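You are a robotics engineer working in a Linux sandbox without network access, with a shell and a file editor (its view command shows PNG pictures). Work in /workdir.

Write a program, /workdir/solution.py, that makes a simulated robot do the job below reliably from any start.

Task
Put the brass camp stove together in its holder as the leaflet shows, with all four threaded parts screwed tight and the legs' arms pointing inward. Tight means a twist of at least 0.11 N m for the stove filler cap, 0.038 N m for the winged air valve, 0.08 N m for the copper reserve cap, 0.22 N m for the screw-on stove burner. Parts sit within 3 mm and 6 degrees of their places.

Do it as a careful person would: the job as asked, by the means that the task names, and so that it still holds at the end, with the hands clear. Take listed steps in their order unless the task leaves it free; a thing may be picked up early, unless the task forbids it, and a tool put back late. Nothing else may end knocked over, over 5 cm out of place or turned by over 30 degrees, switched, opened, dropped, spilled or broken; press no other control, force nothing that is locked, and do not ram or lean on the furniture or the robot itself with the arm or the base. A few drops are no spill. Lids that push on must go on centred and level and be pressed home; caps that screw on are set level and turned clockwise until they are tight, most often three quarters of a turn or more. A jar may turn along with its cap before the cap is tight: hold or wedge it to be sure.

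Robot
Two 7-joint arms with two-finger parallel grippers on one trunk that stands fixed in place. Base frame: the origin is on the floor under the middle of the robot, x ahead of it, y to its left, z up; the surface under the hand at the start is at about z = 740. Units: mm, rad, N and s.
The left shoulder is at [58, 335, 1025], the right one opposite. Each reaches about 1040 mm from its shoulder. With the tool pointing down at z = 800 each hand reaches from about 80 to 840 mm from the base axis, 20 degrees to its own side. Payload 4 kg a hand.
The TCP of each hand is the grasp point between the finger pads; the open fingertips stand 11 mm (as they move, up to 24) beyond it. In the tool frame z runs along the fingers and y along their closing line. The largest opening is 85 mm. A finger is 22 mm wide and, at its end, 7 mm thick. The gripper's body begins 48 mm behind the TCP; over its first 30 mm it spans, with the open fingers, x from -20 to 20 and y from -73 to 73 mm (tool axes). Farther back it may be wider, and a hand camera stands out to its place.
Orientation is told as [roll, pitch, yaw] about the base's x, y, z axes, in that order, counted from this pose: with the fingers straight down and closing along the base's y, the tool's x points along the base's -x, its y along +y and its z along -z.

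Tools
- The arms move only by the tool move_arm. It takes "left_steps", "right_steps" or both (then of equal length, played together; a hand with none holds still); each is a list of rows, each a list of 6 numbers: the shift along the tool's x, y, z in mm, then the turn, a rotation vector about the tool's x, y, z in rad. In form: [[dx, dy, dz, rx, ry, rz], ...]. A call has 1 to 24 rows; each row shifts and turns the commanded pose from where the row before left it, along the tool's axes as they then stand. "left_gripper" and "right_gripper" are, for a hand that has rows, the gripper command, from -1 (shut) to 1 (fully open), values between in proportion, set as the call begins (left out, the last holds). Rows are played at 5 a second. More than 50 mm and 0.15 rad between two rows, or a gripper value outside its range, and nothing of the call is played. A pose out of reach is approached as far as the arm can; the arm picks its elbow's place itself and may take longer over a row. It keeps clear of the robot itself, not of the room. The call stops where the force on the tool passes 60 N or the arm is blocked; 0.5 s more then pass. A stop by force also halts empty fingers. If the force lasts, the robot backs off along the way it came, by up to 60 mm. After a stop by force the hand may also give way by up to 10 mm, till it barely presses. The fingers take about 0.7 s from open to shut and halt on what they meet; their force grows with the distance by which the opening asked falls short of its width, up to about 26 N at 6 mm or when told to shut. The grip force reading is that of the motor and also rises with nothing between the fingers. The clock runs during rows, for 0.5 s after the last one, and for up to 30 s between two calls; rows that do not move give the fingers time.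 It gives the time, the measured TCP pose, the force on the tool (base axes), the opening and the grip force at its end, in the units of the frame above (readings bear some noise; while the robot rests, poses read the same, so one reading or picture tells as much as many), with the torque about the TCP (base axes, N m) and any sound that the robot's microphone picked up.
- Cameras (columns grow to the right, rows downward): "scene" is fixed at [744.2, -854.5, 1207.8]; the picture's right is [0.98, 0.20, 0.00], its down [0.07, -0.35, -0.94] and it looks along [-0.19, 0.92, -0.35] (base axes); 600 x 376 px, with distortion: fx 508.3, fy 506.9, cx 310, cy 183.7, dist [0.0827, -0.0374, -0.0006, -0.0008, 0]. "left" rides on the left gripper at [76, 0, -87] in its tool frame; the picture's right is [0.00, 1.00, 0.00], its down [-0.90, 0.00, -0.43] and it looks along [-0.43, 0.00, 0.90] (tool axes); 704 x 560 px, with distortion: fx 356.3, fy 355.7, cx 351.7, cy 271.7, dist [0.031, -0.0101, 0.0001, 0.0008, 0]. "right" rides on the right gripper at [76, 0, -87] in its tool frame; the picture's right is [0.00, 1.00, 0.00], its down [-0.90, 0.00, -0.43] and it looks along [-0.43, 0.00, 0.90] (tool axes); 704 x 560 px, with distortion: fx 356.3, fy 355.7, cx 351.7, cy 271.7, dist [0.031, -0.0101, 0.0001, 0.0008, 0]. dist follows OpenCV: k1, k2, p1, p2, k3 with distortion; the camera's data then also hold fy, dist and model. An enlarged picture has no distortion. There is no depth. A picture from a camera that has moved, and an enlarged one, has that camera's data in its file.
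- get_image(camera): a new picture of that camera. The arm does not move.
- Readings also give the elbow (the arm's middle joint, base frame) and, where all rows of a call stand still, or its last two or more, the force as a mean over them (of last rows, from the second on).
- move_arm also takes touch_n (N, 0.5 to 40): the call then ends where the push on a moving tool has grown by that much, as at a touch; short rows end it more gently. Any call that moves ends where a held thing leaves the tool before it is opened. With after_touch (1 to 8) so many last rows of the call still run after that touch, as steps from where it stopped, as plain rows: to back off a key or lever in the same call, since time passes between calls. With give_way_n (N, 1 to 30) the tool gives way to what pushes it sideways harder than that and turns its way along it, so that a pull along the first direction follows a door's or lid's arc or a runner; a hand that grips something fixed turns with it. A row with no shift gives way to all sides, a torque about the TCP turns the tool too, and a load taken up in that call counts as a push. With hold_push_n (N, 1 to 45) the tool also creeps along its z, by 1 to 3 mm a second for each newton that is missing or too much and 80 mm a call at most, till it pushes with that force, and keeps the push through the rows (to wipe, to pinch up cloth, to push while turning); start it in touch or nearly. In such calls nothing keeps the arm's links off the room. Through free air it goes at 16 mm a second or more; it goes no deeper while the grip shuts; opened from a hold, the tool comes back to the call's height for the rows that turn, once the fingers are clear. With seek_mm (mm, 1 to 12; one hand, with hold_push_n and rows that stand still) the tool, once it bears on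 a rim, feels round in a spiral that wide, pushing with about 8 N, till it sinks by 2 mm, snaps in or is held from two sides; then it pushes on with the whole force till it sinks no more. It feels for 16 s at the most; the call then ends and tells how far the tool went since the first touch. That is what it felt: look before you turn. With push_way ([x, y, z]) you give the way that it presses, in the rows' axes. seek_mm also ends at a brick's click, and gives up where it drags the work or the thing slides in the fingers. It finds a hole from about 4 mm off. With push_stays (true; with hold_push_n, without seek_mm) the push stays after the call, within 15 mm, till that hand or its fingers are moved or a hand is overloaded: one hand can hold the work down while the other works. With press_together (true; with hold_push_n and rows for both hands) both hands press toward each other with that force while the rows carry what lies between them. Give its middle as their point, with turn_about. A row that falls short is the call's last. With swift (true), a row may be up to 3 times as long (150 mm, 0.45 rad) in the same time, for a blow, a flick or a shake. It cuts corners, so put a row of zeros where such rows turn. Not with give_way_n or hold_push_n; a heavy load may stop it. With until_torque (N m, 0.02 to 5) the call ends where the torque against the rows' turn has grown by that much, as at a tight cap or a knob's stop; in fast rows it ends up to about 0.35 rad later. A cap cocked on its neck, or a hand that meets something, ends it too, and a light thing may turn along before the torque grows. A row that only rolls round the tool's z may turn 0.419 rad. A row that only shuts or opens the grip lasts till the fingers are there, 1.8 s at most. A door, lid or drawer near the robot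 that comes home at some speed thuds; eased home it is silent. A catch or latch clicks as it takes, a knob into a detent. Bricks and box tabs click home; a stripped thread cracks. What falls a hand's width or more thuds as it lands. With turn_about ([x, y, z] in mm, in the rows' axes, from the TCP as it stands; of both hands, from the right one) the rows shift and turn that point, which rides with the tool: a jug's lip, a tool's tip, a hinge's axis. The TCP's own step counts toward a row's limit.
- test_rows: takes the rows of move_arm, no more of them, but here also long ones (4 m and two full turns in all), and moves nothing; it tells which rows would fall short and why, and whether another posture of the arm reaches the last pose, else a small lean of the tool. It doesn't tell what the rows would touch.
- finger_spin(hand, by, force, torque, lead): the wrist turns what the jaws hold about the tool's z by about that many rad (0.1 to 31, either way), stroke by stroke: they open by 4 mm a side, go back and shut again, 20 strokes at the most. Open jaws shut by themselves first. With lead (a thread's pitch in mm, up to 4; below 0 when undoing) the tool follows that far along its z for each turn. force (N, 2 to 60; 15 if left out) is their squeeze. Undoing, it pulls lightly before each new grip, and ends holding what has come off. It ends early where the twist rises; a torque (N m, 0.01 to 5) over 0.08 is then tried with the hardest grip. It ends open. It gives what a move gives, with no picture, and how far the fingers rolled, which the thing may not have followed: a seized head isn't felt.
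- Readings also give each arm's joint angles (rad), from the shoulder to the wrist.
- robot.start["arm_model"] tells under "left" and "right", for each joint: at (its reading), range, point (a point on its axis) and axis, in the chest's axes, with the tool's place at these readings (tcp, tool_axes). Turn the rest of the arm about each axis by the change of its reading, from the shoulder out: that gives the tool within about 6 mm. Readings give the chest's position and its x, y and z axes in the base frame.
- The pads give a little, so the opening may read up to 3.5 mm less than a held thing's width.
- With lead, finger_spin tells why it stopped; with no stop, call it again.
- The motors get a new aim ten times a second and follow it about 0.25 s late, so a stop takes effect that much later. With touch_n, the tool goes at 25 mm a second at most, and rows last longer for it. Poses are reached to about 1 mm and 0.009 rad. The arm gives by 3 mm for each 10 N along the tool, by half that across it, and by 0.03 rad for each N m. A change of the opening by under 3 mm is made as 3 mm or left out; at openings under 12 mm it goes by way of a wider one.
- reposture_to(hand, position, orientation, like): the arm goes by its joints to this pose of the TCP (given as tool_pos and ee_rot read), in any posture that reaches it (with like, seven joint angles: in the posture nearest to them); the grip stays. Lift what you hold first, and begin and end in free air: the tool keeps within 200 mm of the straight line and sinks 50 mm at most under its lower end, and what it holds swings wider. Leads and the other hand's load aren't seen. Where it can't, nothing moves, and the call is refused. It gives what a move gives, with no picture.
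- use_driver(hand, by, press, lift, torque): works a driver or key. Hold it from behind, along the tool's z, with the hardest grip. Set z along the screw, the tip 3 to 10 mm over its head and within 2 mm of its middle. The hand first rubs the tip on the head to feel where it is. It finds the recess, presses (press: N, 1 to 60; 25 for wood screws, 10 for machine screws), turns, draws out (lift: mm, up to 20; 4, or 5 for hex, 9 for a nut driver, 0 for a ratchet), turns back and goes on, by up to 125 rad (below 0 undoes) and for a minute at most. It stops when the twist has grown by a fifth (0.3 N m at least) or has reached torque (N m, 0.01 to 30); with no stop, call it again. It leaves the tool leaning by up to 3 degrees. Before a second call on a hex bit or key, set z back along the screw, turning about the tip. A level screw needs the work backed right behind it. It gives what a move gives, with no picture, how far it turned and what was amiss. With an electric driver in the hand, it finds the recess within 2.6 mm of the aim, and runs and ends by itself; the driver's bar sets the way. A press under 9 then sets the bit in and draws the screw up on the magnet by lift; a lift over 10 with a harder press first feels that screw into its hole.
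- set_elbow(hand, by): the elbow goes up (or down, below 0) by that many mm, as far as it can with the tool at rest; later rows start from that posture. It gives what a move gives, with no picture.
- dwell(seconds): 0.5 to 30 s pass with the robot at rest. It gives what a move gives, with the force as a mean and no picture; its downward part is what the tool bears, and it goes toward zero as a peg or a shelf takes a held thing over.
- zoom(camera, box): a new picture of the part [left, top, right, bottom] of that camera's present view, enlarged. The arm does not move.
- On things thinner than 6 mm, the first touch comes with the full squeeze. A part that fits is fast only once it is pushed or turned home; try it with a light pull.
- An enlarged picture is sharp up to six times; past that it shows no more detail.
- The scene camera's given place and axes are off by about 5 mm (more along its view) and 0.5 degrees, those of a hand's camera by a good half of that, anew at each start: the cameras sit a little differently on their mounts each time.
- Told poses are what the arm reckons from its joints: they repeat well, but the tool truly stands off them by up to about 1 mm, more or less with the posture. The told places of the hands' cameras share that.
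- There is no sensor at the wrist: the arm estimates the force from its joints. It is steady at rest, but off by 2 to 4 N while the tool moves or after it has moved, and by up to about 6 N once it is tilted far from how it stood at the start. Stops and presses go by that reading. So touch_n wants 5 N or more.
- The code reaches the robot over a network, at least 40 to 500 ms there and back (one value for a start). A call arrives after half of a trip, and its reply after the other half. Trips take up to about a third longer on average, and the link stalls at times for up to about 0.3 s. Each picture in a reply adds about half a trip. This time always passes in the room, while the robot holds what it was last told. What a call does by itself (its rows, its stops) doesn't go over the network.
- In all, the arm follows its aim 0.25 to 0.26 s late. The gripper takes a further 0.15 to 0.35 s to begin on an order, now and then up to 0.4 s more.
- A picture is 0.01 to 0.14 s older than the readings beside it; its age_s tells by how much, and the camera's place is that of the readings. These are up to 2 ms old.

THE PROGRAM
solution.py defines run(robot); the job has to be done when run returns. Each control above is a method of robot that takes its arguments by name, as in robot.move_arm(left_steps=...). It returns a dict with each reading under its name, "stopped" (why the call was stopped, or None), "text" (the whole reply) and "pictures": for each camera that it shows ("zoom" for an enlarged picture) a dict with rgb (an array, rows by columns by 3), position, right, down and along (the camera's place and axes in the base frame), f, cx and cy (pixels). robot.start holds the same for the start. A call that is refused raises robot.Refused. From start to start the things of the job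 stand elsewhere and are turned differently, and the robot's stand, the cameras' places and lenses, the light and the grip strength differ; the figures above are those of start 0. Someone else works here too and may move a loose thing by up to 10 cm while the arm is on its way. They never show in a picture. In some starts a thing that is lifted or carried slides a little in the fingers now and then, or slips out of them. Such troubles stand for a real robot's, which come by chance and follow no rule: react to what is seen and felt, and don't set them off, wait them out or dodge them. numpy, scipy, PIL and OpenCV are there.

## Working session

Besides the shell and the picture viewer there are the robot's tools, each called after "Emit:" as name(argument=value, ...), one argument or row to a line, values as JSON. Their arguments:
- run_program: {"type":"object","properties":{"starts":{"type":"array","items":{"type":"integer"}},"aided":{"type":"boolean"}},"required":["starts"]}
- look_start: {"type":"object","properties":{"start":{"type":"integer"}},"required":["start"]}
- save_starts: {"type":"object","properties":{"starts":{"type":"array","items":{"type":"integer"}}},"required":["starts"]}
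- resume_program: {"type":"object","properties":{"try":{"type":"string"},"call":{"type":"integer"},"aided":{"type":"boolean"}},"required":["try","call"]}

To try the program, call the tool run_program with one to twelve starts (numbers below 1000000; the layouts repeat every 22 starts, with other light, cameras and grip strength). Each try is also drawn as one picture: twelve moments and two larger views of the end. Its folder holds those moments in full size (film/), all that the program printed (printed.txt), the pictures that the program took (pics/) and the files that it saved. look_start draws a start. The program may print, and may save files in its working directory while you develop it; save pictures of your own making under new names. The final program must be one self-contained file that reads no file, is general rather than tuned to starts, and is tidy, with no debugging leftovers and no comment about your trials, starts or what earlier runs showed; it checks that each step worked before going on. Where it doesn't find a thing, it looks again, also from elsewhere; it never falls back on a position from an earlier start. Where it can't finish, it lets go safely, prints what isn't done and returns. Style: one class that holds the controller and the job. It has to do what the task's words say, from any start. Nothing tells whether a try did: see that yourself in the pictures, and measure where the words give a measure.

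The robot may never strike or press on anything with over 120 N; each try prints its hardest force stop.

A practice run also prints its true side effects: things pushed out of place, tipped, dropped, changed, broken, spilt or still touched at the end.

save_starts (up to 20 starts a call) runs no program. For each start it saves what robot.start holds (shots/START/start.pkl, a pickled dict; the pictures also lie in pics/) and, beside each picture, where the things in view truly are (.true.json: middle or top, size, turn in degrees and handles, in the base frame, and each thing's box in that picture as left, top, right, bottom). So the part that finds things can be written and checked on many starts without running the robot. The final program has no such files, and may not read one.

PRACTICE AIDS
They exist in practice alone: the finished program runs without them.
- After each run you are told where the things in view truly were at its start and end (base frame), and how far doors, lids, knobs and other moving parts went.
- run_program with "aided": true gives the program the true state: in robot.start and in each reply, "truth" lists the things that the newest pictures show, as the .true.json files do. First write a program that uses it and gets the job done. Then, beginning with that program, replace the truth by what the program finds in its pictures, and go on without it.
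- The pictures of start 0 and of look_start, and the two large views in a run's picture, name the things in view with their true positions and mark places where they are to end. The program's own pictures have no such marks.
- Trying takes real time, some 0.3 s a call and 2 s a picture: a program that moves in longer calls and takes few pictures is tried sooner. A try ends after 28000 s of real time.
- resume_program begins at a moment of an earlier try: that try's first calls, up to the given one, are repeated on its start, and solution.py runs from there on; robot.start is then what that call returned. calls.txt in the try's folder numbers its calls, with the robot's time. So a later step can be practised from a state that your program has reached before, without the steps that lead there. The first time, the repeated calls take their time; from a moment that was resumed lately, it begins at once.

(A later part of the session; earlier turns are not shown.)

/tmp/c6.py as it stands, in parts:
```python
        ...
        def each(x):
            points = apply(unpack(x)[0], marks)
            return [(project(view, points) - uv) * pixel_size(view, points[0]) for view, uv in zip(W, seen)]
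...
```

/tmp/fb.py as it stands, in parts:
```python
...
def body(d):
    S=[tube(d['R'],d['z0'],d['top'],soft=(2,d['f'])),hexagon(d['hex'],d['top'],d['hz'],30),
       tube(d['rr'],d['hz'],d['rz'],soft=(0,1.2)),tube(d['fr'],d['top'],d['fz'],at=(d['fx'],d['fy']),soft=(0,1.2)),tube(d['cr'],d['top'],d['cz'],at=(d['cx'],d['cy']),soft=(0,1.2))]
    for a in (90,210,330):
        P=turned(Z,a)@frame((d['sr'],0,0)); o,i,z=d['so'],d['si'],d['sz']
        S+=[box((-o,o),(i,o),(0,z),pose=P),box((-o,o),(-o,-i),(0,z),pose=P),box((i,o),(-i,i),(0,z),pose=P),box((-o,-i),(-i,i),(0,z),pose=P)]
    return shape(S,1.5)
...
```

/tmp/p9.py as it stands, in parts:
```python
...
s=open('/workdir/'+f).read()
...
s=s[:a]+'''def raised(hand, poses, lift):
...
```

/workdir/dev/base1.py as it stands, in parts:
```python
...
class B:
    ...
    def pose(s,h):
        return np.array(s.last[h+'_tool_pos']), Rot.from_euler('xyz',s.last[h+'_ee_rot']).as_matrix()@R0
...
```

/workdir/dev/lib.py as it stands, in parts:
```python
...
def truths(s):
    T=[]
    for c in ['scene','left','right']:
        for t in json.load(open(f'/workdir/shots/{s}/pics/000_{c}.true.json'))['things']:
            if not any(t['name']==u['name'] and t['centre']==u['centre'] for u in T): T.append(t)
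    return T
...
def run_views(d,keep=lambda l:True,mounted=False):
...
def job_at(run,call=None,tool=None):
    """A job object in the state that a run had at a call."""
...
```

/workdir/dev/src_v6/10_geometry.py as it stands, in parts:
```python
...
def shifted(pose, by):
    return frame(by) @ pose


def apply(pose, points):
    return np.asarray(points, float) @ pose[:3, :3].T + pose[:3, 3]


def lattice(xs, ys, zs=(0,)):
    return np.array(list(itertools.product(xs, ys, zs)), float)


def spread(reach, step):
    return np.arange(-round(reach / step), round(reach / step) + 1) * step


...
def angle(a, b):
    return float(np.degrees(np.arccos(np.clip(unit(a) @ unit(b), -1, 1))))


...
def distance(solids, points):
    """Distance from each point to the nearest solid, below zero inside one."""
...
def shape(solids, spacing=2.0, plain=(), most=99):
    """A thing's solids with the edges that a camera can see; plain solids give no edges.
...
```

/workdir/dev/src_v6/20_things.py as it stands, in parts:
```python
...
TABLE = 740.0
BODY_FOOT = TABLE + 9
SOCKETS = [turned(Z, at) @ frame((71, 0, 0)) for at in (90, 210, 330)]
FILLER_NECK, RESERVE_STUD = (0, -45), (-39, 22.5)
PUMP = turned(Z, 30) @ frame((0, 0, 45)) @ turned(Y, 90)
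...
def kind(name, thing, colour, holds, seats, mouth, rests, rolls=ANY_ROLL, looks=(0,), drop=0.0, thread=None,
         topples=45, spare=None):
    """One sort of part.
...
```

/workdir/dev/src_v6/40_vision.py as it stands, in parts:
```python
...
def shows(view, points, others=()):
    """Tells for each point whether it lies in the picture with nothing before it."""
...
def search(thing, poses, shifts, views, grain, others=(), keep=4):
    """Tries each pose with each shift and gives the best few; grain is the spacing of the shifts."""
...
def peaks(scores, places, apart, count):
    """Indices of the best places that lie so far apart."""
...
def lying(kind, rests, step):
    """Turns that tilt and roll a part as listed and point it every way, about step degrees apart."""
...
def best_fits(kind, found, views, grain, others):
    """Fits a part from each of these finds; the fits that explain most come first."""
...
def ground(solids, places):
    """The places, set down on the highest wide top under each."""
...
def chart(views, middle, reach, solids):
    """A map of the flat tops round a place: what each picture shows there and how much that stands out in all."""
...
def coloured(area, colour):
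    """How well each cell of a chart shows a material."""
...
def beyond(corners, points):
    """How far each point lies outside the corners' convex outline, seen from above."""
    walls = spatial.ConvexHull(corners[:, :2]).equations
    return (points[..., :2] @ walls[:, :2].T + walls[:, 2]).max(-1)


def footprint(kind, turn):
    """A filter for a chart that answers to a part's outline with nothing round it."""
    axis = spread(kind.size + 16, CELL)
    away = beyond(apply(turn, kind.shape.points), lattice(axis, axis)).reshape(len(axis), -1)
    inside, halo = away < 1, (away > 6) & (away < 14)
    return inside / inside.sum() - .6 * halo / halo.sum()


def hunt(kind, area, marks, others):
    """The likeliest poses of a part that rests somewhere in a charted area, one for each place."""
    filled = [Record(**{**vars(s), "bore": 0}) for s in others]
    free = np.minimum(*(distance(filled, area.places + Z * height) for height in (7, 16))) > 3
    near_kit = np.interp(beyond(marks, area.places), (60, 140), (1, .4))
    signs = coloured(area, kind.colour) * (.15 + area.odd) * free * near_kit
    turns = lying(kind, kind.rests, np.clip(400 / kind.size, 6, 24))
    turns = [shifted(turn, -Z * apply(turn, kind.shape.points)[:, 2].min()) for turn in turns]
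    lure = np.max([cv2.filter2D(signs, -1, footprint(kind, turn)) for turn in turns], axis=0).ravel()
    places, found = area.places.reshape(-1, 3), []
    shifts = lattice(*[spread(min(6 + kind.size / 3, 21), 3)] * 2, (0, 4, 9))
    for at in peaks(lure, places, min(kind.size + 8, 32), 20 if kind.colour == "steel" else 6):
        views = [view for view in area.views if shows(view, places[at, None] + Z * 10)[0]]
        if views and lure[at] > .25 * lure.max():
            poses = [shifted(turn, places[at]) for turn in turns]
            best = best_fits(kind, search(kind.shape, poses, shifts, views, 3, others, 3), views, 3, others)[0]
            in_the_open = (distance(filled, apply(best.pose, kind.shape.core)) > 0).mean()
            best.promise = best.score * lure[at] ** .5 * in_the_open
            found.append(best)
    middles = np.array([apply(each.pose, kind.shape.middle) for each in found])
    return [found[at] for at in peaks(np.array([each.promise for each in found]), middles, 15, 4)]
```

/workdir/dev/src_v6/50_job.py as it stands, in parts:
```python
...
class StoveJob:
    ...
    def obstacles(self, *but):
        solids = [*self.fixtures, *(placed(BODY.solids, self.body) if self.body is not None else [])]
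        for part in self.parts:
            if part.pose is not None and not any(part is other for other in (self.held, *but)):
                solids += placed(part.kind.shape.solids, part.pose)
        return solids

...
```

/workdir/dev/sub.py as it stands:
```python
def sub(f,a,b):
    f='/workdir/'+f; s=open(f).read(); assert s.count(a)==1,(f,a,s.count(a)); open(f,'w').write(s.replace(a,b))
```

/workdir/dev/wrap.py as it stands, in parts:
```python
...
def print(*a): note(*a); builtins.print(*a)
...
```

```bash
cd /workdir; cat dev/lib.py dev/pv.py dev/resume.py; cat src/10_geometry.py; ls runs/036_start6 | head -20
```

```text
import glob,pickle,json,sys,time
for _f in sorted(glob.glob('/workdir/src/[0-8]*.py')): exec(compile(open(_f).read(),_f,'exec'))
np.set_printoptions(precision=2,suppress=True,linewidth=170)
def load(f): return pickle.load(open(f,'rb'))
def rgb_of(view): return (255*np.clip((np.exp(view.levels[0])-20)/255,0,1)**.7).astype(np.uint8)
def draw(view,P,col=(0,255,255),im=None):
    if im is None: im=rgb_of(view).copy()
    for u,v in project(view,P):
        if abs(u)<3000 and abs(v)<3000: cv2.circle(im,(int(u*16),int(v*16)),12,col,-1,cv2.LINE_AA,4)
    return im
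def save(f,im): cv2.imwrite(f,im[...,::-1])
def tile(ims,cols,w):
    h=int(w*.8); ims=[cv2.resize(i,(w,h),interpolation=cv2.INTER_AREA) for i in ims]; ims+=[0*ims[0]]*(-len(ims)%cols)
    return np.vstack([np.hstack(ims[i:i+cols]) for i in range(0,len(ims),cols)])
def truths(s):
    T=[]
    for c in ['scene','left','right']:
        for t in json.load(open(f'/workdir/shots/{s}/pics/000_{c}.true.json'))['things']:
            if not any(t['name']==u['name'] and t['centre']==u['centre'] for u in T): T.append(t)
    return T
NAMES = {'stove filler cap': FILLER, 'copper reserve cap': RESERVE, 'winged air valve': VALVE, 'spirit cup': CUP,
         'screw-on stove burner': BURNER, 'inner flame cap': INNER, 'black outer flame cap': OUTER,
         'stove windshield': WINDSHIELD, 'stove leg': LEG, 'iron pot ring': RING}
RUNS={s:f'/workdir/runs/011_start{s}' for s in (1,5,7,11,13,14,15,16)}; RUNS[0]='/workdir/runs/010_start0'
def picture(f):
    j=json.load(open(f[:-4]+'.json')); j={k:(np.array(v) if isinstance(v,list) else v) for k,v in j.items()}
    j['rgb']=cv2.imread(f)[...,::-1].copy(); return j
def run_views(d,keep=lambda l:True,mounted=False):
    L=load(d+'/log.pkl'); F=sorted(glob.glob(d+'/pics/*_zoom.png'),key=lambda f:int(f.split('/')[-1].split('_')[0]))[-len(L):]; out=[]
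    for i,(l,f) in enumerate(zip(L,F)):
        l['index']=i
        if keep(l):
            v=make_view(picture(f),placed(hand_solids(l['opening']),l['tool'])); v.camera=v.hand=l.get('camera',l['hand'])
            v.told=v.pose; v.carrier=shifted(l['tool'],-l['offset']) if v.camera!='scene' else np.eye(4)
            if mounted: v.pose=shifted(v.told if abs(l['mount'][:3,3]).max()<60 else v.carrier,l['offset'])@l['mount']; v.white=l['white']
            v.tag=l['tag']; v.tool=l['tool']; v.log=l; out.append(v)
    return out
def start_views(d):
    return [make_view(picture(f'{d}/pics/000_{c}.png')) for c in ('scene','left','right')]
CAL=load('/workdir/dev/cal.pkl')
def calibrated(s,keep):
    V=run_views(RUNS[s],keep)
    for v in V: v.pose=v.told@CAL[s][1][v.hand]
    return V
def true_fixtures(s):
    out=placed(BODY.solids+HOLDER.solids,CAL[s][0])
    for t in load(RUNS[s]+'/truth.pkl'):
        P=frame((*t['centre'][:2],TABLE))@turned(Z,t['yaw']); k={'stove leaflet':LEAFLET,'stove frame board':RACK,'stove burner board':BOARD}.get(t['name'])
        if k: out+=placed(k.solids+(BOARD_FITTINGS.solids if k is BOARD else RACK_FITTINGS.solids if k is RACK else []),P)
    return out
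def whiten(V,body):
    ring=apply(body,[(r*np.cos(a),r*np.sin(a),-9) for r in (130,160,190) for a in np.arange(0,6.28,.1)])
    for h in set(v.hand for v in V):
        W=[v for v in V if v.hand==h]
        for v in W: v.white=np.zeros(3)
        w=greyest(np.vstack([colours(v,ring,2)[shows(v,ring,placed(BODY.solids[:1],body))] for v in W]))
        for v in W: v.white=w
def job_at(run,call=None,tool=None):
    """A job object in the state that a run had at a call."""
    SS=load(f'/workdir/runs/{run}/states.pkl'); call=max(c for c in SS if call is None or c<=call); S=SS[call]
    job=StoveJob.__new__(StoveJob); job.held=None; job.call_no=call
    job.parts=[Record(kind=kind,lain=[],seat=kind.seats[ORDER[:i].count(kind)]) for i,kind in enumerate(ORDER)]
    for k,v in S.items():
        if k not in ('parts','held','fixtures'): setattr(job,k,v)
    job.fixtures=[Record(**s) for s in S['fixtures']]
    for p,d in zip(job.parts,S['parts']): vars(p).update({k:v for k,v in d.items() if k!='seat'})
    L=[l for l in load(f'/workdir/runs/{run}/log.pkl') if l['call']<=call and l['hand']==job.hand]
    job._tool=L[-1]['tool']; job._open=L[-1]['opening']; job.tool=lambda:job._tool; job.opening=lambda:job._open
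    return job
"""pv.py RUN FROM TO [cols w] : tile pictures between calls, with the believed outline"""
exec(open('/workdir/dev/lib.py').read())
a,b=int(sys.argv[2]),int(sys.argv[3]); cols=int(sys.argv[4]) if len(sys.argv)>4 else 4; w=int(sys.argv[5]) if len(sys.argv)>5 else 400
V=run_views('/workdir/runs/'+sys.argv[1],lambda l:a<=l['call']<=b,True)
ims=[]
for v in V:
    im=rgb_of(v).copy(); cv2.putText(im,f"{v.log['call']} {v.camera}",(8,34),0,1.1,(0,255,255),2); ims.append(im)
save('/tmp/a.png',tile(ims,cols,w)); print(len(ims))
"""resume.py RUN CALL [extra python]: writes dev/r.py with the state embedded."""
import sys,pickle,zlib,base64
S=pickle.load(open(f'/workdir/runs/{sys.argv[1]}/states.pkl','rb')); c=int(sys.argv[2])
open('/workdir/dev/r.py','w').write(f"RESUME = {base64.b64encode(zlib.compress(pickle.dumps((c,S[c])))).decode()!r}\n"+'\n'.join(sys.argv[3:])+'\n')


# ---------------------------------------------------------------- poses (4 x 4 matrices, mm)

def unit(v):
    v = np.asarray(v, float)
    return v / np.maximum(np.linalg.norm(v, axis=-1, keepdims=True), 1e-9)


def frame(at=(0, 0, 0), axes=None):
    pose = np.eye(4)
    pose[:3, 3] = at
    if axes is not None:
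        pose[:3, :3] = axes
    return pose


def turned(axis, degrees):
    return frame(axes=Rotation.from_rotvec(np.multiply(axis, np.radians(degrees))).as_matrix())


def shifted(pose, by):
    return frame(by) @ pose


def apply(pose, points):
    return np.asarray(points, float) @ pose[:3, :3].T + pose[:3, 3]


def lattice(xs, ys, zs=(0,)):
    return np.array(list(itertools.product(xs, ys, zs)), float)


def spread(reach, step):
    return np.arange(-round(reach / step), round(reach / step) + 1) * step


def circle(count):
    """So many level directions, evenly spaced."""
    at = np.linspace(0, 2 * np.pi, count, endpoint=False)
    return np.c_[np.cos(at), np.sin(at), 0 * at]


def angle(a, b):
    return float(np.degrees(np.arccos(np.clip(unit(a) @ unit(b), -1, 1))))


def heading(v):
    return float(np.degrees(np.arctan2(v[1], v[0])))


def plumb(pose, pivot=0):
    """The pose stood upright about the point at this height on its axis."""
    return frame(apply(pose, Z * pivot) - Z * pivot) @ turned(Z, heading(pose[:3, 0]))


def turn_between(a, b):
    """Rotation vector, in the axes of pose a, that turns it into pose b."""
    return Rotation.from_matrix(a[:3, :3].T @ b[:3, :3]).as_rotvec()


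def gap_between(a, b):
    return np.linalg.norm(a[..., :3, 3] - b[..., :3, 3], axis=-1)


def turn_size(a, b):
    """The angle between poses, in rad."""
    return np.arccos(np.clip(((a[..., :3, :3] * b[..., :3, :3]).sum((-2, -1)) - 1) / 2, -1, 1))


def between(a, b, count):
    """Evenly spaced poses that lead from a to b in so many steps."""
    poses = np.tile(np.eye(4), (count + 1, 1, 1))
    poses[:, :3, 3] = np.linspace(a[:3, 3], b[:3, 3], count + 1)
    poses[:, :3, :3] = a[:3, :3] @ Rotation.from_rotvec(np.linspace(0, turn_between(a, b), count + 1)).as_matrix()
    return poses


# ---------------------------------------------------------------- shapes made of tubes and prisms

def tube(radius, z0, z1, bore=0.0, at=(0, 0), soft=(0, 0), pose=np.eye(4)):
    """Round solid along z; soft holds the fillets of its lower and upper rim."""
    return Record(pose=pose @ frame((*at, 0)), radius=radius, bore=bore, z=(z0, z1), soft=soft, corners=None)


def prism(corners, z0, z1, soft=0.0, pose=np.eye(4)):
    """Convex polygon, its corners anticlockwise, drawn out along z."""
    corners = np.array(corners, float)
    middle = corners.mean(0)
    corners = corners - middle
    run = np.roll(corners, -1, 0) - corners
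    walls = unit(np.c_[run[:, 1], -run[:, 0]])
    return Record(pose=pose @ frame((*middle, 0)), radius=np.linalg.norm(corners, axis=1).max(), bore=0.0,
                  z=(z0, z1), soft=(soft, soft), corners=corners, walls=walls, reach=(walls * corners).sum(1))


def box(x, y, z, soft=0.0, pose=np.eye(4)):
    (x0, x1), (y0, y1) = sorted(x), sorted(y)
    return prism([(x0, y0), (x1, y0), (x1, y1), (x0, y1)], *z, soft, pose)


def hexagon(flats, z0, z1, first=0.0):
    at = np.radians(first + 60 * np.arange(6))
    return prism(np.c_[np.cos(at), np.sin(at)] * flats / np.sqrt(3), z0, z1)


def placed(solids, pose):
    return [Record(**{**vars(s), "pose": pose @ s.pose}) for s in solids]


def distance(solids, points):
    """Distance from each point to the nearest solid, below zero inside one."""
    least = np.full(points.shape[:-1], 1e3)
    for s in solids:
        p = (points - s.pose[:3, 3]) @ s.pose[:3, :3]
        if s.corners is None:
            r = np.hypot(p[..., 0], p[..., 1])
            side = np.maximum(r - s.radius, s.bore - r) if s.bore else r - s.radius
        else:
            side = (p[..., :2] @ s.walls.T - s.reach).max(-1)
        end = np.maximum(s.z[0] - p[..., 2], p[..., 2] - s.z[1])
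        least = np.minimum(least, np.where((side > 0) & (end > 0), np.hypot(side, end), np.maximum(side, end)))
    return least


def ray_span(s, p, d, radius):
    """Where the rays p + t d enter and leave the endless column over a solid's outline."""
    if s.corners is None:
        a = (d[:, :2] ** 2).sum(1) + 1e-12
        b = (p[:, :2] * d[:, :2]).sum(1) / a
        root = b * b - ((p[:, :2] ** 2).sum(1) - radius ** 2) / a
        half = np.sqrt(np.maximum(root, 0))
        return np.where(root > 0, -b - half, 1e9), np.where(root > 0, -b + half, 1e9)
    rate = d[:, :2] @ s.walls.T + 1e-12
    t = (s.reach - p[:, :2] @ s.walls.T) / rate
    return np.where(rate < 0, t, -1e9).max(1), np.where(rate > 0, t, 1e9).min(1)


def hidden(solids, points, eye):
    """Tells for each point whether a solid lies between it and the eye."""
    out = np.zeros(len(points), bool)
    length = np.linalg.norm(eye - points, axis=1)
    rays = (eye - points) / length[:, None]
    for s in solids:
        p, d = (points - s.pose[:3, 3]) @ s.pose[:3, :3], rays @ s.pose[:3, :3]
        t0, t1 = ((z - p[:, 2]) / (d[:, 2] + 1e-12) for z in s.z)
        enter, leave = ray_span(s, p, d, s.radius)
        enter = np.maximum(np.maximum(enter, np.minimum(t0, t1)), 0)
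        leave = np.minimum(np.minimum(leave, np.maximum(t0, t1)), length)
        hit = leave > enter
        if s.bore:
            into, out_of = ray_span(s, p, d, s.bore)
            hit &= (enter < into) | (leave > out_of)
        out |= hit
    return out


def solid_edges(s, spacing, most):
    """Rows of point, normals of the two faces and fillet along the edges of one solid."""
    rows = []
    ends = list(zip(s.z, (-Z, Z), s.soft))
    if s.corners is None:
        for radius, way in ((s.radius, 1), (s.bore, -1)):
            if radius:
                for out in circle(max(10, int(2 * np.pi * radius / spacing))):
                    rows += [(*(out * radius + z * Z), *(out * way), *up, soft * (way > 0)) for z, up, soft in ends]
    else:
        def along(a, b):
            count = int(np.clip(np.linalg.norm(np.subtract(b, a)) / spacing, 2, most))
            return np.linspace(a, b, 2 * count + 1)[1::2]
        for i, (corner, wall) in enumerate(zip(s.corners, s.walls)):
            rows += [(*corner, z[0], *wall, 0, *s.walls[i - 1], 0, s.soft[0]) for z in along(s.z[:1], s.z[1:])]
            for p in along(corner, s.corners[(i + 1) % len(s.corners)]):
                rows += [(*p, z, *wall, 0, *up, soft) for z, up, soft in ends]
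    rows = np.array(rows)
    axes = s.pose[:3, :3].T
    return np.c_[apply(s.pose, rows[:, :3]), rows[:, 3:6] @ axes, rows[:, 6:9] @ axes, rows[:, 9]]


def shape(solids, spacing=2.0, plain=(), most=99):
    """A thing's solids with the edges that a camera can see; plain solids give no edges.

    Points lie on the edges at this spacing, but no more than most on a straight one.
    """
    every = [*solids, *plain]
    edges = np.vstack([solid_edges(s, spacing, most) for s in solids])
    p, a, b = edges[:, :3], edges[:, 3:6], edges[:, 6:9]
    free = np.minimum(distance(every, p + .3 * a - .1 * b), distance(every, p + .3 * b - .1 * a)) > 0
    flanks = [(*apply(s.pose, z * Z), *s.pose[:3, 2], s.radius) for s in solids if s.corners is None
              for z in np.arange(s.z[0] + s.soft[0] + .6, s.z[1] - s.soft[1] - .3,
                                 max(spacing * .7, (s.z[1] - s.z[0]) / most / 3))]
    filling = np.random.default_rng(0).uniform(p.min(0), p.max(0), (9000, 3))
    return Record(solids=every, edges=edges[free], flanks=np.reshape(flanks, (-1, 7)), points=p, middle=p.mean(0),
                  core=filling[distance(every, filling) < 0][:40])


def outline(thing, pose, eye):
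    """Points on the edges that show from the eye, and the direction across each edge."""
    eye = (eye - pose[:3, 3]) @ pose[:3, :3]
    p, a, b, soft = np.split(thing.edges, [3, 6, 9], axis=1)
    sight = unit(eye - p)
    front_a, front_b = (a * sight).sum(1), (b * sight).sum(1)
    across = unit(np.cross(np.cross(a, b), sight))
    across *= np.sign((across * (a + b)).sum(1, keepdims=True) + 1e-9)
    border = front_a * front_b < 0
    keep = border | ((np.minimum(front_a, front_b) > .08) & (soft[:, 0] < .6))
    clear = p + .25 * (a + b)
    p = np.where(border[:, None], p + soft * (across - a - b), p)
    found = [(p[keep], across[keep], clear[keep])]
    centre, axis, radius = np.split(thing.flanks, [3, 6], axis=1)
    away = eye - centre - ((eye - centre) * axis).sum(1, keepdims=True) * axis
    share = radius / np.maximum(np.linalg.norm(away, axis=1, keepdims=True), 1e-6)
    keep = (share[:, 0] < .8) & (np.abs((unit(eye - centre) * axis).sum(1)) < .985)
    for side in (1, -1):
        out = unit(away) * share + side * np.cross(axis, unit(away)) * np.sqrt(np.maximum(1 - share ** 2, 0))
        found.append(((centre + radius * out)[keep], out[keep], (centre + (radius + .25) * out)[keep]))
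    p, across, clear = (np.vstack(column) for column in zip(*found))
    seen = ~hidden(thing.solids, clear, eye)
    return apply(pose, p[seen]), across[seen] @ pose[:3, :3].T
calls.txt
film
film.png
log.pkl
log.txt
pics
printed.txt
solution.py
states.pkl
```

```bash
cd /workdir; export OMP_NUM_THREADS=1 OPENBLAS_NUM_THREADS=1; python dev/pv.py 036_start6 236 256 3 460; cp /tmp/a.png /tmp/a6.png; python dev/pv.py 036_start0 531 551 3 460; cp /tmp/a.png /tmp/a0.png; python dev/pv.py 036_start14 210 230 3 460; cp /tmp/a.png /tmp/a14.png; grep -n "LAYDOWN" -A3 runs/036_start*/log.txt | cut -c1-200 | grep -v RECOVER | head -70
```

```text
6
6
6
runs/036_start0/log.txt:144: 526   954  LAYDOWN [595.5  13.2 869.9]
runs/036_start0/log.txt-145-Setback with the spirit cup: it slipped in the fingers.
runs/036_start0/log.txt-147- 531   962 == spirit cup real 1444
--
runs/036_start10/log.txt:63: 226   395  LAYDOWN [557.9  88.7 858.4]
runs/036_start10/log.txt-64-Setback with the reserve cap: it slipped in the fingers.
runs/036_start10/log.txt-66- 231   402 == reserve cap real 798
--
runs/036_start12/log.txt:44: 182   387  LAYDOWN [ 662.8 -110.1  819.9]
runs/036_start12/log.txt-45-Setback with the filler cap: it slipped in the fingers.
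runs/036_start12/log.txt-47- 187   394 == filler cap real 758
--
runs/036_start12/log.txt:164: 655  1281  LAYDOWN [521.3 -32.  880.1]
runs/036_start12/log.txt-165- 656  1282    right=0.6412661195779601 [521.4 -33.  904.2] F [0.  0.5 0.6] Mz -0.1 gap 70.3  heard: thud
runs/036_start12/log.txt-166-Setback with the spirit cup: it slipped in the fingers.
--
runs/036_start12/log.txt:241: 954  1893  LAYDOWN [621.2  33.2 910.2]
runs/036_start12/log.txt-242- 955  1894    left_=0.21922626025791336 [621.6  33.1 939.9] F [ 1.4 -0.5 -0.9] Mz -0.13 gap 52.1  heard: thud
runs/036_start12/log.txt-243-Setback with the outer flame cap: it slipped in the fingers.
--
runs/036_start14/log.txt:47: 205   430  LAYDOWN [625.8 -83.5 859.6]
runs/036_start14/log.txt-48-Setback with the filler cap: it slipped in the fingers.
runs/036_start14/log.txt-50- 210   438 == filler cap real 869
--
runs/036_start2/log.txt:52: 175   345  LAYDOWN [ 564.7 -101.1  851.4]
runs/036_start2/log.txt-53- 176   346    right=0.11137162954279023 [ 563.3 -101.2  876.3] F [-0.4 -0.2  0.2] Mz -0.15 gap 47.3  heard: thud
runs/036_start2/log.txt-54- 177   348    secon=1 [ 563.3 -101.2  876.2] F [-0.5 -0.3  0.1] Mz -0.15 gap 47.3  heard: thud, thud
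runs/036_start2/log.txt-55-Setback with the filler cap: it slipped in the fingers.
--
runs/036_start3/log.txt:43: 143   299  LAYDOWN [515.8  22.6 845.7]
runs/036_start3/log.txt-44- 144   300    right=0.11137162954279023 [515.8  22.7 870.2] F [ 0.6 -0.9  0.7] Mz 0.01 gap 47.5  heard: thud
runs/036_start3/log.txt-45-Setback with the filler cap: it slipped in the fingers.
--
runs/036_start5/log.txt:134: 509  1076  LAYDOWN [433.5  34.8 876.2]
runs/036_start5/log.txt-135-Setback with the spirit cup: it slipped in the fingers.
runs/036_start5/log.txt-137- 514  1086 == spirit cup real 1482
--
runs/036_start5/log.txt:200: 757  1597  LAYDOWN [497.6 -33.1 894.4]
runs/036_start5/log.txt-201-Setback with the outer flame cap: it slipped in the fingers.
runs/036_start5/log.txt-203- 762  1606 == outer flame cap real 2021
--
runs/036_start5/log.txt:233: 856  1801  LAYDOWN [307.5 -27.2 809.3]
runs/036_start5/log.txt-234-Setback with the windshield: it slipped in the fingers.
runs/036_start5/log.txt-236- 861  1810 == windshield real 2218
--
runs/036_start6/log.txt:65: 231   440  LAYDOWN [632.9 100.6 868.4]
runs/036_start6/log.txt-66-Setback with the reserve cap: it slipped in the fingers.
runs/036_start6/log.txt-68- 236   447 == reserve cap real 885
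--
runs/036_start8/log.txt:73: 262   486  LAYDOWN [619.6 103.5 875.1]
runs/036_start8/log.txt-74-Setback with the reserve cap: it slipped in the fingers.
runs/036_start8/log.txt-76- 267   494 == reserve cap real 934
--
runs/036_start9/log.txt:95: 366   715  LAYDOWN [644.6  37.9 852.9]
runs/036_start9/log.txt-96-Setback with the air valve: it slipped in the fingers.
runs/036_start9/log.txt-98- 371   723 == air valve real 1167
--
runs/036_start9/log.txt:193: 740  1389  LAYDOWN [669.3  58.5 904.3]
runs/036_start9/log.txt-194-Setback with the inner flame cap: it slipped in the fingers.
runs/036_start9/log.txt-196- 745  1397 == inner flame cap real 1892
```

View /tmp/a6.png

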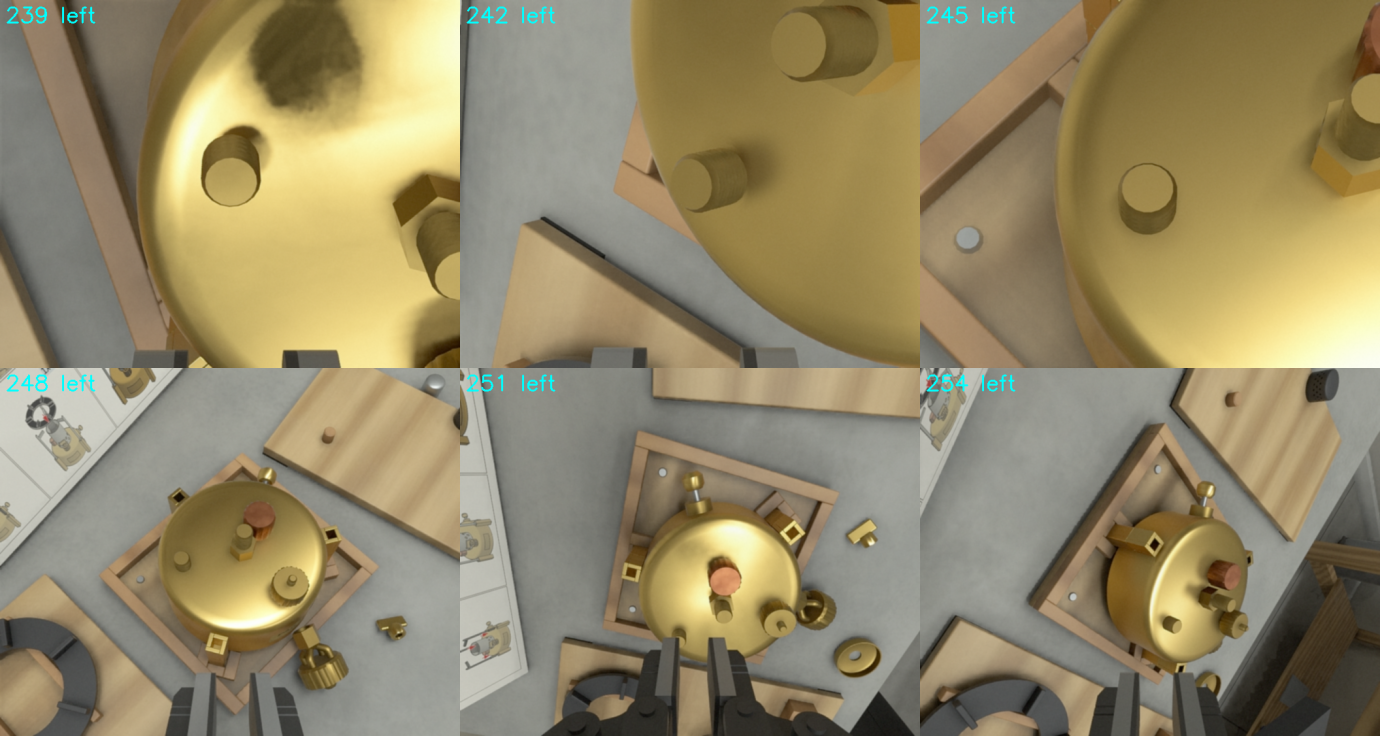

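View /tmp/a0.png

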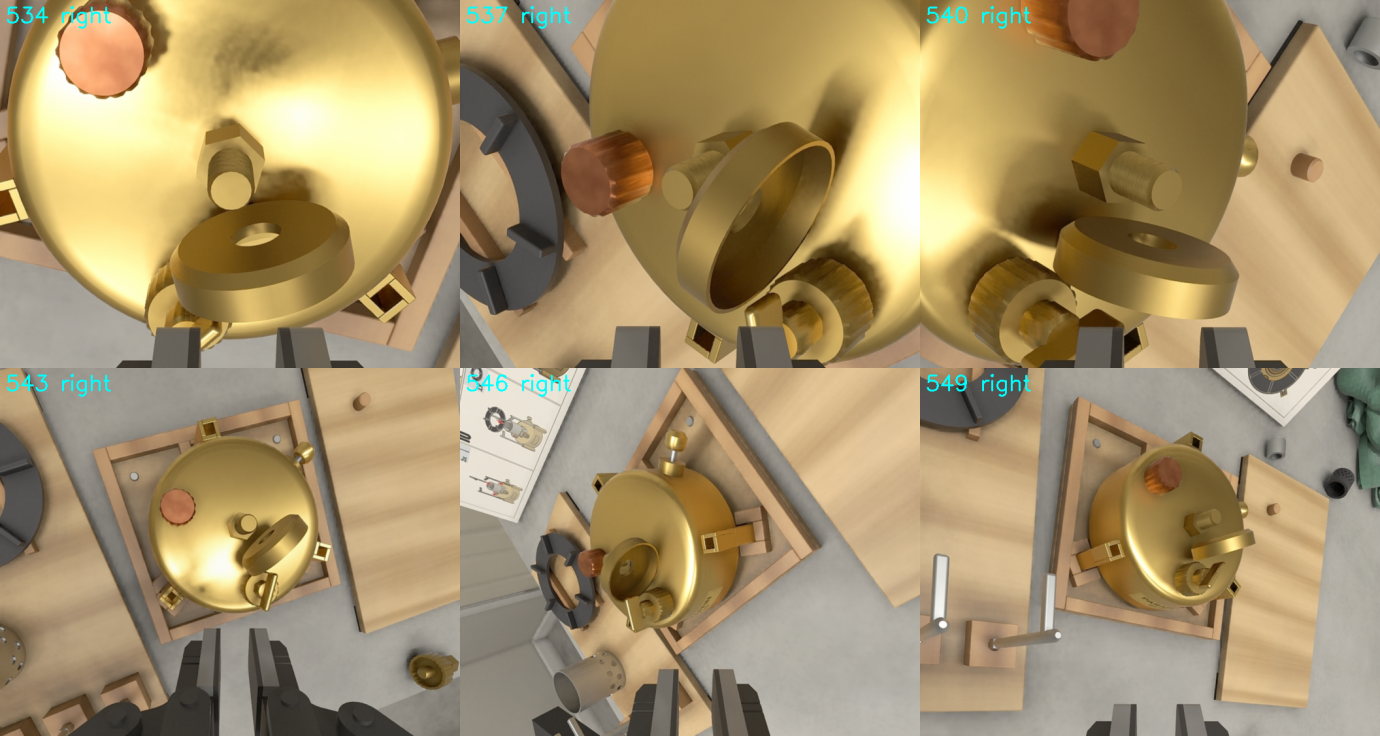

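View /tmp/a14.png

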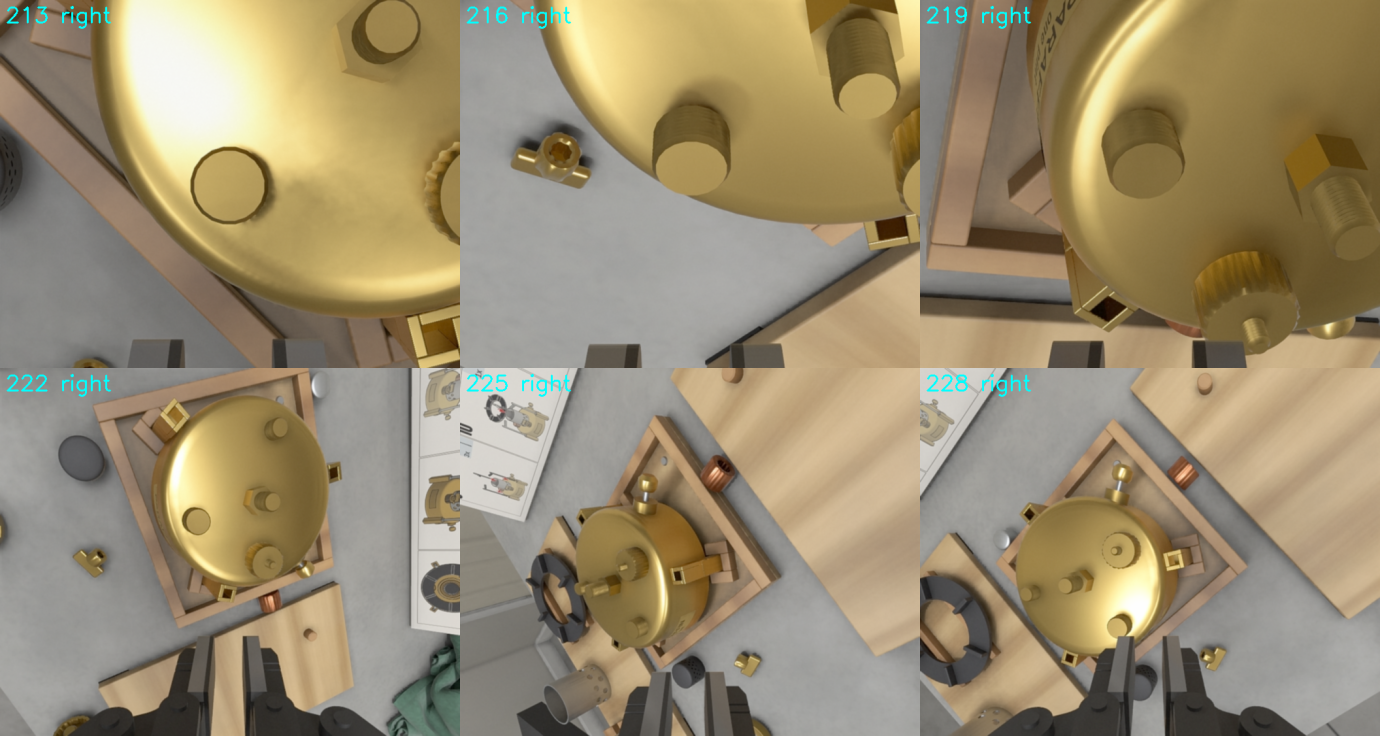

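```bash
cd /workdir; export OMP_NUM_THREADS=1 OPENBLAS_NUM_THREADS=1; python dev/pv.py 036_start14 303 311 3 460; grep -E "found|hunt" runs/036_start14/log.txt | head -24 | cut -c1-150; python - <<'E'
exec(open('/workdir/dev/lib.py').read())
for t in truths(14): print(t['name'],t['centre'],t['size'])
E
```

```text
3
hunt pot ring [([527, 149, 766], 0.32), ([534, 177, 770], 0.03)]
  64   143  found l [526.7 147.7 761.4] tilt 0.2 moved 2 [2, 0.65, 0.7, 0.91]
hunt burner [([581, -318, 755], 0.54), ([435, -157, 763], 0.29)]
  72   163  found r [ 595.5 -335.8  749.1] tilt 71.3 moved 4 [2, 0.72, 0.77, 0.87]
hunt spirit cup [([439, -161, 745], 0.63), ([822, -83, 777], 0.14)]
  78   174  found r [ 438.6 -160.5  740.2] tilt 0.6 moved 1 [2, 0.73, 0.8, 0.91]
hunt windshield [([408, 93, 787], 0.43), ([520, 335, 779], 0.24)]
  84   202  found r [407.7  93.1 752.6] tilt 0.1 moved 1 [2, 0.77, 0.83, 0.88]
hunt outer flame cap [([492, -80, 752], 0.63), ([513, 299, 760], 0.25)]
  90   212  found r [492.1 -80.2 739.9] tilt 0.6 moved 0 [2, 0.73, 0.79, 0.91]
hunt inner flame cap [([705, -101, 754], 0.3), ([674, -128, 752], 0.28)]
hunt inner flame cap [([629, 69, 749], 0.42), ([678, -132, 752], 0.29)]
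 168   370  found r [628.9  69.6 739.3] tilt 1.5 moved 1 [2, 0.56, 0.63, 0.96]
hunt air valve [([525, -150, 742], 0.45), ([843, -92, 756], 0.32)]
 174   380  found r [ 527.9 -140.2  750.6] tilt 113.9 moved 5 [2, 0.68, 0.75, 0.8]
hunt reserve cap [([691, -114, 751], 0.63)]
 180   390  found r [ 696.5 -120.4  751.4] tilt 89.5 moved 1 [2, 0.61, 0.68, 0.93]
hunt filler cap [([841, -91, 751], 0.64)]
 186   400  found r [840.4 -91.5 740.4] tilt 0.5 moved 1 [2, 0.65, 0.72, 0.9]
 192   407  found r [840.9 -91.5 740.3] tilt 0.2 moved 0 [2, 0.65, 0.72, 0.9]
hunt filler cap [([468, 38, 772], 0.01), ([681, -32, 757], 0.01)]
hunt filler cap [([573, -320, 755], 0.04), ([672, -65, 775], 0.01)]
hunt filler cap [([569, -325, 751], 0.08), ([587, -334, 748], 0.04)]
hunt filler cap [([562, -312, 751], 0.06)]
spirit cup [439.0, -160.0, 746.0] [48.0, 48.0, 12.0]
inner flame cap [629.0, 69.0, 749.0] [20.0, 20.0, 18.0]
black outer flame cap [491.0, -80.0, 752.0] [30.0, 30.0, 24.0]
stove windshield [407.0, 93.0, 787.0] [58.0, 57.0, 70.0]
stove leg [354.0, 58.0, 820.0] [36.0, 7.0, 137.0]
stove leg [388.0, 21.0, 820.0] [36.0, 7.0, 137.0]
stove leg [422.0, -16.0, 820.0] [36.0, 7.0, 137.0]
iron pot ring [526.0, 148.0, 768.0] [127.0, 127.0, 13.0]
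stove filler cap [841.0, -91.0, 751.0] [26.0, 26.0, 22.0]
winged air valve [524.0, -149.0, 746.0] [25.0, 13.0, 21.0]
copper reserve cap [690.0, -114.0, 751.0] [23.0, 23.0, 18.0]
screw-on stove burner [579.0, -316.0, 757.0] [38.0, 38.0, 54.0]
stove frame board [460.0, 87.0, 756.0] [160.0, 330.0, 32.0]
brass stove body [610.0, -49.0, 796.0] [153.0, 142.0, 94.0]
```

View /tmp/a.png

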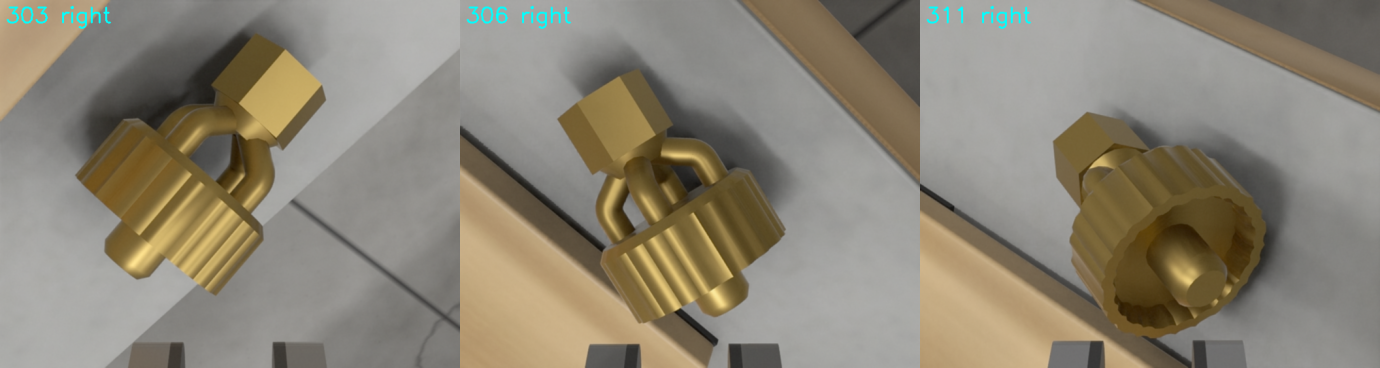

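```bash
cd /workdir; export OMP_NUM_THREADS=1 OPENBLAS_NUM_THREADS=1; cat dev/sub.py; cat build.sh; cat > /tmp/e1.py <<'E'
exec(open('/workdir/dev/sub.py').read())
sub('src/20_things.py','BODY_FOOT = TABLE + 9\n','BODY_FOOT = TABLE + 9\nTANK_TOP = 66\n')
old=open('/workdir/src/40_vision.py').read()
i=old.index('def hunt(kind, area')
new='''def in_the_open(kind, pose, solids):
    """The share of a part that lies outside the solids."""
    return (distance(solids, apply(pose, kind.shape.core)) > 0).mean()


def plugged(solids):
    return [Record(**{**vars(s), "bore": 0}) for s in solids]


def resting_turns(kind):
    """All the poses in which a part can rest on the plane z = 0 with its middle over the origin."""
    turns = lying(kind, kind.rests, np.clip(400 / kind.size, 6, 24))
    return [shifted(turn, -Z * apply(turn, kind.shape.points)[:, 2].min()) for turn in turns]


def lures(kind, area, marks, others):
    """The places in a charted area that look most like a part, each with how much it does."""
    free = np.minimum(*(distance(plugged(others), area.places + Z * height) for height in (7, 16))) > 3
    near_kit = np.interp(beyond(marks, area.places), (60, 140), (1, .4))
    signs = coloured(area, kind.colour) * (.15 + area.odd) * free * near_kit
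    lure = np.max([cv2.filter2D(signs, -1, footprint(kind, turn)) for turn in resting_turns(kind)], axis=0).ravel()
    places = area.places.reshape(-1, 3)
    return [(places[at], lure[at]) for at in peaks(lure, places, min(kind.size + 8, 32), 20 if kind.colour == "steel" else 6)
            if lure[at] > .25 * lure.max()]


def hunt(kind, spots, views, others):
    """The likeliest poses of a part that rests near one of these places, one for each place."""
    turns, found = resting_turns(kind), []
    shifts = lattice(*[spread(min(6 + kind.size / 3, 21), 3)] * 2, (0, 4, 9))
    for place, lure in spots:
        near = [view for view in views if shows(view, place[None] + Z * 10)[0]]
        if near:
            poses = [shifted(turn, place) for turn in turns]
            best = best_fits(kind, search(kind.shape, poses, shifts, near, 3, others, 3), near, 3, others)[0]
            best.promise = best.score * lure ** .5 * in_the_open(kind, best.pose, plugged(others))
            found.append(best)
    middles = np.array([apply(each.pose, kind.shape.middle) for each in found])
    return [found[at] for at in peaks(np.array([each.promise for each in found]), middles, 15, 4)]
'''
open('/workdir/src/40_vision.py','w').write(old[:i]+new)
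E
python /tmp/e1.py
cat > /tmp/t1.py <<'E'
exec(open('/workdir/dev/lib.py').read())
import re
cases=[]
for d in sorted(glob.glob('/workdir/runs/03[0-6]_*')):
    L=open(d+'/log.txt').read().split('\n') if glob.glob(d+'/log.txt') else []
    for i,l in enumerate(L):
        if 'slipped in the fingers' in l:
            for m in L[i:i+6]:
                g=re.match(r'\s*(\d+)\s+\d+ == (.*) real',m)
                if g: cases.append((d.split('/')[-1],int(g[1]),g[2])); break
part_no=int(sys.argv[1])
for run,call,name in cases[part_no::2]:
    job=job_at(run,call); part=next(p for p in job.parts if p.kind.name==name and not p.done and p.pose is None); kind=part.kind
    far=np.linalg.norm((part.last-job.body[:3,3])[:2])
    V=run_views('/workdir/runs/'+run,lambda l:call<l['call']<=call+26,True)
    V=[v for v in V if v.camera!='scene']
    k=3 if far<110 else 0
    V=V[k:k+3]
    if len(V)<3 or V[0].f[0]>900: print(run,call,name,'no scan',[int(v.f[0]) for v in V]); continue
    others=job.obstacles(part); t=time.time()
    area=chart(V,ground([],part.last[None])[0],200,others)
    S=lures(kind,area,job.marks,others)
    F=hunt(kind,S,V,others); t1=time.time()
    tank=[p for p in lattice(spread(57,19),spread(57,19),[TANK_TOP]) if 10<np.hypot(*p[:2])<64]
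    G=hunt(kind,[(p,1) for p in apply(job.body,tank)],V,others)
    f=lambda F:[(apply(e.pose,kind.shape.middle).round().astype(int).tolist(),int(angle(e.pose[:3,2],Z)),round(float(e.score),2),round(float(e.promise),2)) for e in F[:3]]
    print(run,call,name,f'far {far:.0f} lure {max([s[1] for s in S],default=0):.2f} {t1-t:.0f}s {time.time()-t1:.0f}s\n   table',f(F[:1]),'\n   tank',f(G),flush=True)
E
(timeout 560 python /tmp/t1.py 0 > /tmp/o0 2>&1 &); timeout 560 python /tmp/t1.py 1 > /tmp/o1 2>&1; sleep 10; cat /tmp/o0 /tmp/o1
```

```text
def sub(f,a,b):
    f='/workdir/'+f; s=open(f).read(); assert s.count(a)==1,(f,a,s.count(a)); open(f,'w').write(s.replace(a,b))
#!/bin/sh
# build.sh [dev files...]
cd /workdir; cat src/[0-8]*.py "$@" > solution.py; python3 -m py_compile solution.py
031_start50 926 pot ring far 161 lure 0.32 3s 5s
   table [([508, 249, 769], 0, 0.69, 0.39)] 
   tank [([565, 22, 832], 3, 0.06, 0.06), ([605, 106, 832], 4, 0.06, 0.05), ([604, 94, 824], 5, 0.05, 0.04)]
033_start19 832 leg far 148 lure 0.75 57s 56s
   table [([405, 186, 773], 76, 0.57, 0.49)] 
   tank [([611, 104, 832], 99, 0.41, 0.41), ([574, 105, 844], 86, 0.4, 0.39), ([628, 95, 844], 75, 0.35, 0.35)]
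033_start19 1111 leg far 118 lure 0.81 58s 96s
   table [([458, 144, 763], 83, 0.51, 0.45)] 
   tank [([501, 80, 892], 1, 0.45, 0.41), ([510, 103, 877], 3, 0.32, 0.32), ([585, 128, 830], 88, 0.3, 0.3)]
034_start19 937 leg far 198 lure 0.71 65s 23s
   table [([427, 144, 781], 84, 0.49, 0.4)] 
   tank [([519, 136, 827], 86, 0.62, 0.62), ([509, 125, 823], 95, 0.46, 0.46), ([485, 88, 814], 96, 0.23, 0.23)]
036_start0 531 spirit cup far 10 lure 0.05 3s 15s
   table [([690, -44, 773], 94, 0.04, 0.01)] 
   tank [([597, 0, 839], 90, 0.61, 0.61), ([593, -20, 845], 93, 0.25, 0.24), ([567, -14, 838], 96, 0.29, 0.23)]
036_start12 187 filler cap far 147 lure 0.75 1s 7s
   table [([667, -111, 764], 1, 0.55, 0.47)] 
   tank [([589, 40, 833], 138, 0.35, 0.35), ([565, -32, 823], 144, 0.3, 0.3), ([578, -27, 838], 74, 0.28, 0.28)]
036_start12 959 outer flame cap far 24 lure 0.87 1s 9s
   table [([779, 50, 752], 89, 0.66, 0.61)] 
   tank [([582, -28, 830], 100, 0.1, 0.09), ([533, 50, 833], 98, 0.08, 0.08), ([556, 18, 828], 76, 0.08, 0.08)]
036_start14 210 filler cap far 45 lure 0.04 2s 11s
   table [([468, 38, 772], 147, 0.04, 0.01)] 
   tank [([626, -84, 827], 1, 0.74, 0.74), ([565, -86, 831], 52, 0.3, 0.26), ([578, -102, 840], 85, 0.23, 0.23)]
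036_start2 180 filler cap far 64 lure 0.07 2s 11s
   table [([689, 84, 758], 56, 0.11, 0.02)] 
   tank [([535, -16, 833], 85, 0.3, 0.3), ([593, -2, 834], 73, 0.31, 0.3), ([635, -33, 834], 130, 0.25, 0.25)]
036_start3 559 spirit cup far 147 lure 0.39 3s 9s
   table [([482, 96, 761], 100, 0.14, 0.07)] 
   tank [([571, 66, 848], 83, 0.31, 0.26), ([546, 26, 841], 91, 0.35, 0.25), ([537, 40, 833], 160, 0.25, 0.21)]
036_start5 762 outer flame cap far 62 lure 0.83 1s 9s
   table [([566, -197, 755], 88, 0.73, 0.66)] 
   tank [([444, 55, 837], 78, 0.17, 0.17), ([440, 39, 843], 81, 0.12, 0.12), ([394, -23, 840], 95, 0.09, 0.07)]
036_start6 236 reserve cap far 32 lure 0.00 2s 9s
   table [([547, 215, 766], 86, 0.07, 0.0)] 
   tank [([620, 80, 824], 0, 0.71, 0.71), ([627, 98, 838], 93, 0.18, 0.18), ([605, 89, 821], 83, 0.22, 0.12)]
036_start9 371 air valve far 61 lure 0.67 2s 11s
   table [([627, 11, 745], 102, 0.51, 0.4)] 
   tank [([604, 103, 818], 20, 0.34, 0.33), ([633, 41, 828], 16, 0.29, 0.29), ([665, 25, 820], 118, 0.25, 0.25)]
032_start19 832 leg far 125 lure 0.76 46s 84s
   table [([410, 177, 772], 76, 0.59, 0.51)] 
   tank [([488, 93, 844], 68, 0.24, 0.24), ([614, 80, 843], 79, 0.27, 0.24), ([580, 124, 843], 79, 0.21, 0.21)]
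033_start19 902 leg far 135 lure 0.73 51s 77s
   table [([296, -17, 756], 96, 0.52, 0.38)] 
   tank [([630, 5, 821], 95, 0.44, 0.44), ([633, 7, 838], 74, 0.43, 0.4), ([606, 129, 843], 76, 0.39, 0.39)]
034_start19 832 leg far 138 lure 0.79 59s 68s
   table [([406, 184, 772], 76, 0.63, 0.56)] 
   tank [([627, 119, 845], 75, 0.43, 0.43), ([606, 136, 847], 75, 0.32, 0.32), ([619, 88, 824], 90, 0.23, 0.23)]
034_start19 1037 leg far 111 lure 0.79 58s 79s
   table [([432, 95, 756], 89, 0.45, 0.38)] 
   tank [([528, 35, 824], 89, 0.41, 0.35), ([570, 112, 846], 72, 0.34, 0.34), ([604, 108, 828], 69, 0.35, 0.31)]
036_start10 231 reserve cap far 33 lure 0.00 2s 10s
   table [([591, -18, 766], 56, 0.09, 0.0)] 
   tank [([565, 78, 827], 90, 0.67, 0.67), ([570, 97, 824], 85, 0.09, 0.08), ([542, 14, 839], 90, 0.07, 0.06)]
036_start12 660 spirit cup far 97 lure 0.89 1s 9s
   table [([428, -115, 745], 176, 0.7, 0.66)] 
   tank [([642, 62, 839], 81, 0.29, 0.29), ([581, -20, 844], 89, 0.26, 0.25), ([549, -25, 835], 93, 0.24, 0.24)]
036_start12 996 outer flame cap far 170 lure 0.95 1s 3s
   table [([739, 67, 753], 179, 0.72, 0.7)] 
   tank [([663, 35, 844], 5, 0.2, 0.2), ([635, -44, 832], 71, 0.16, 0.16), ([653, -22, 830], 80, 0.13, 0.13)]
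```

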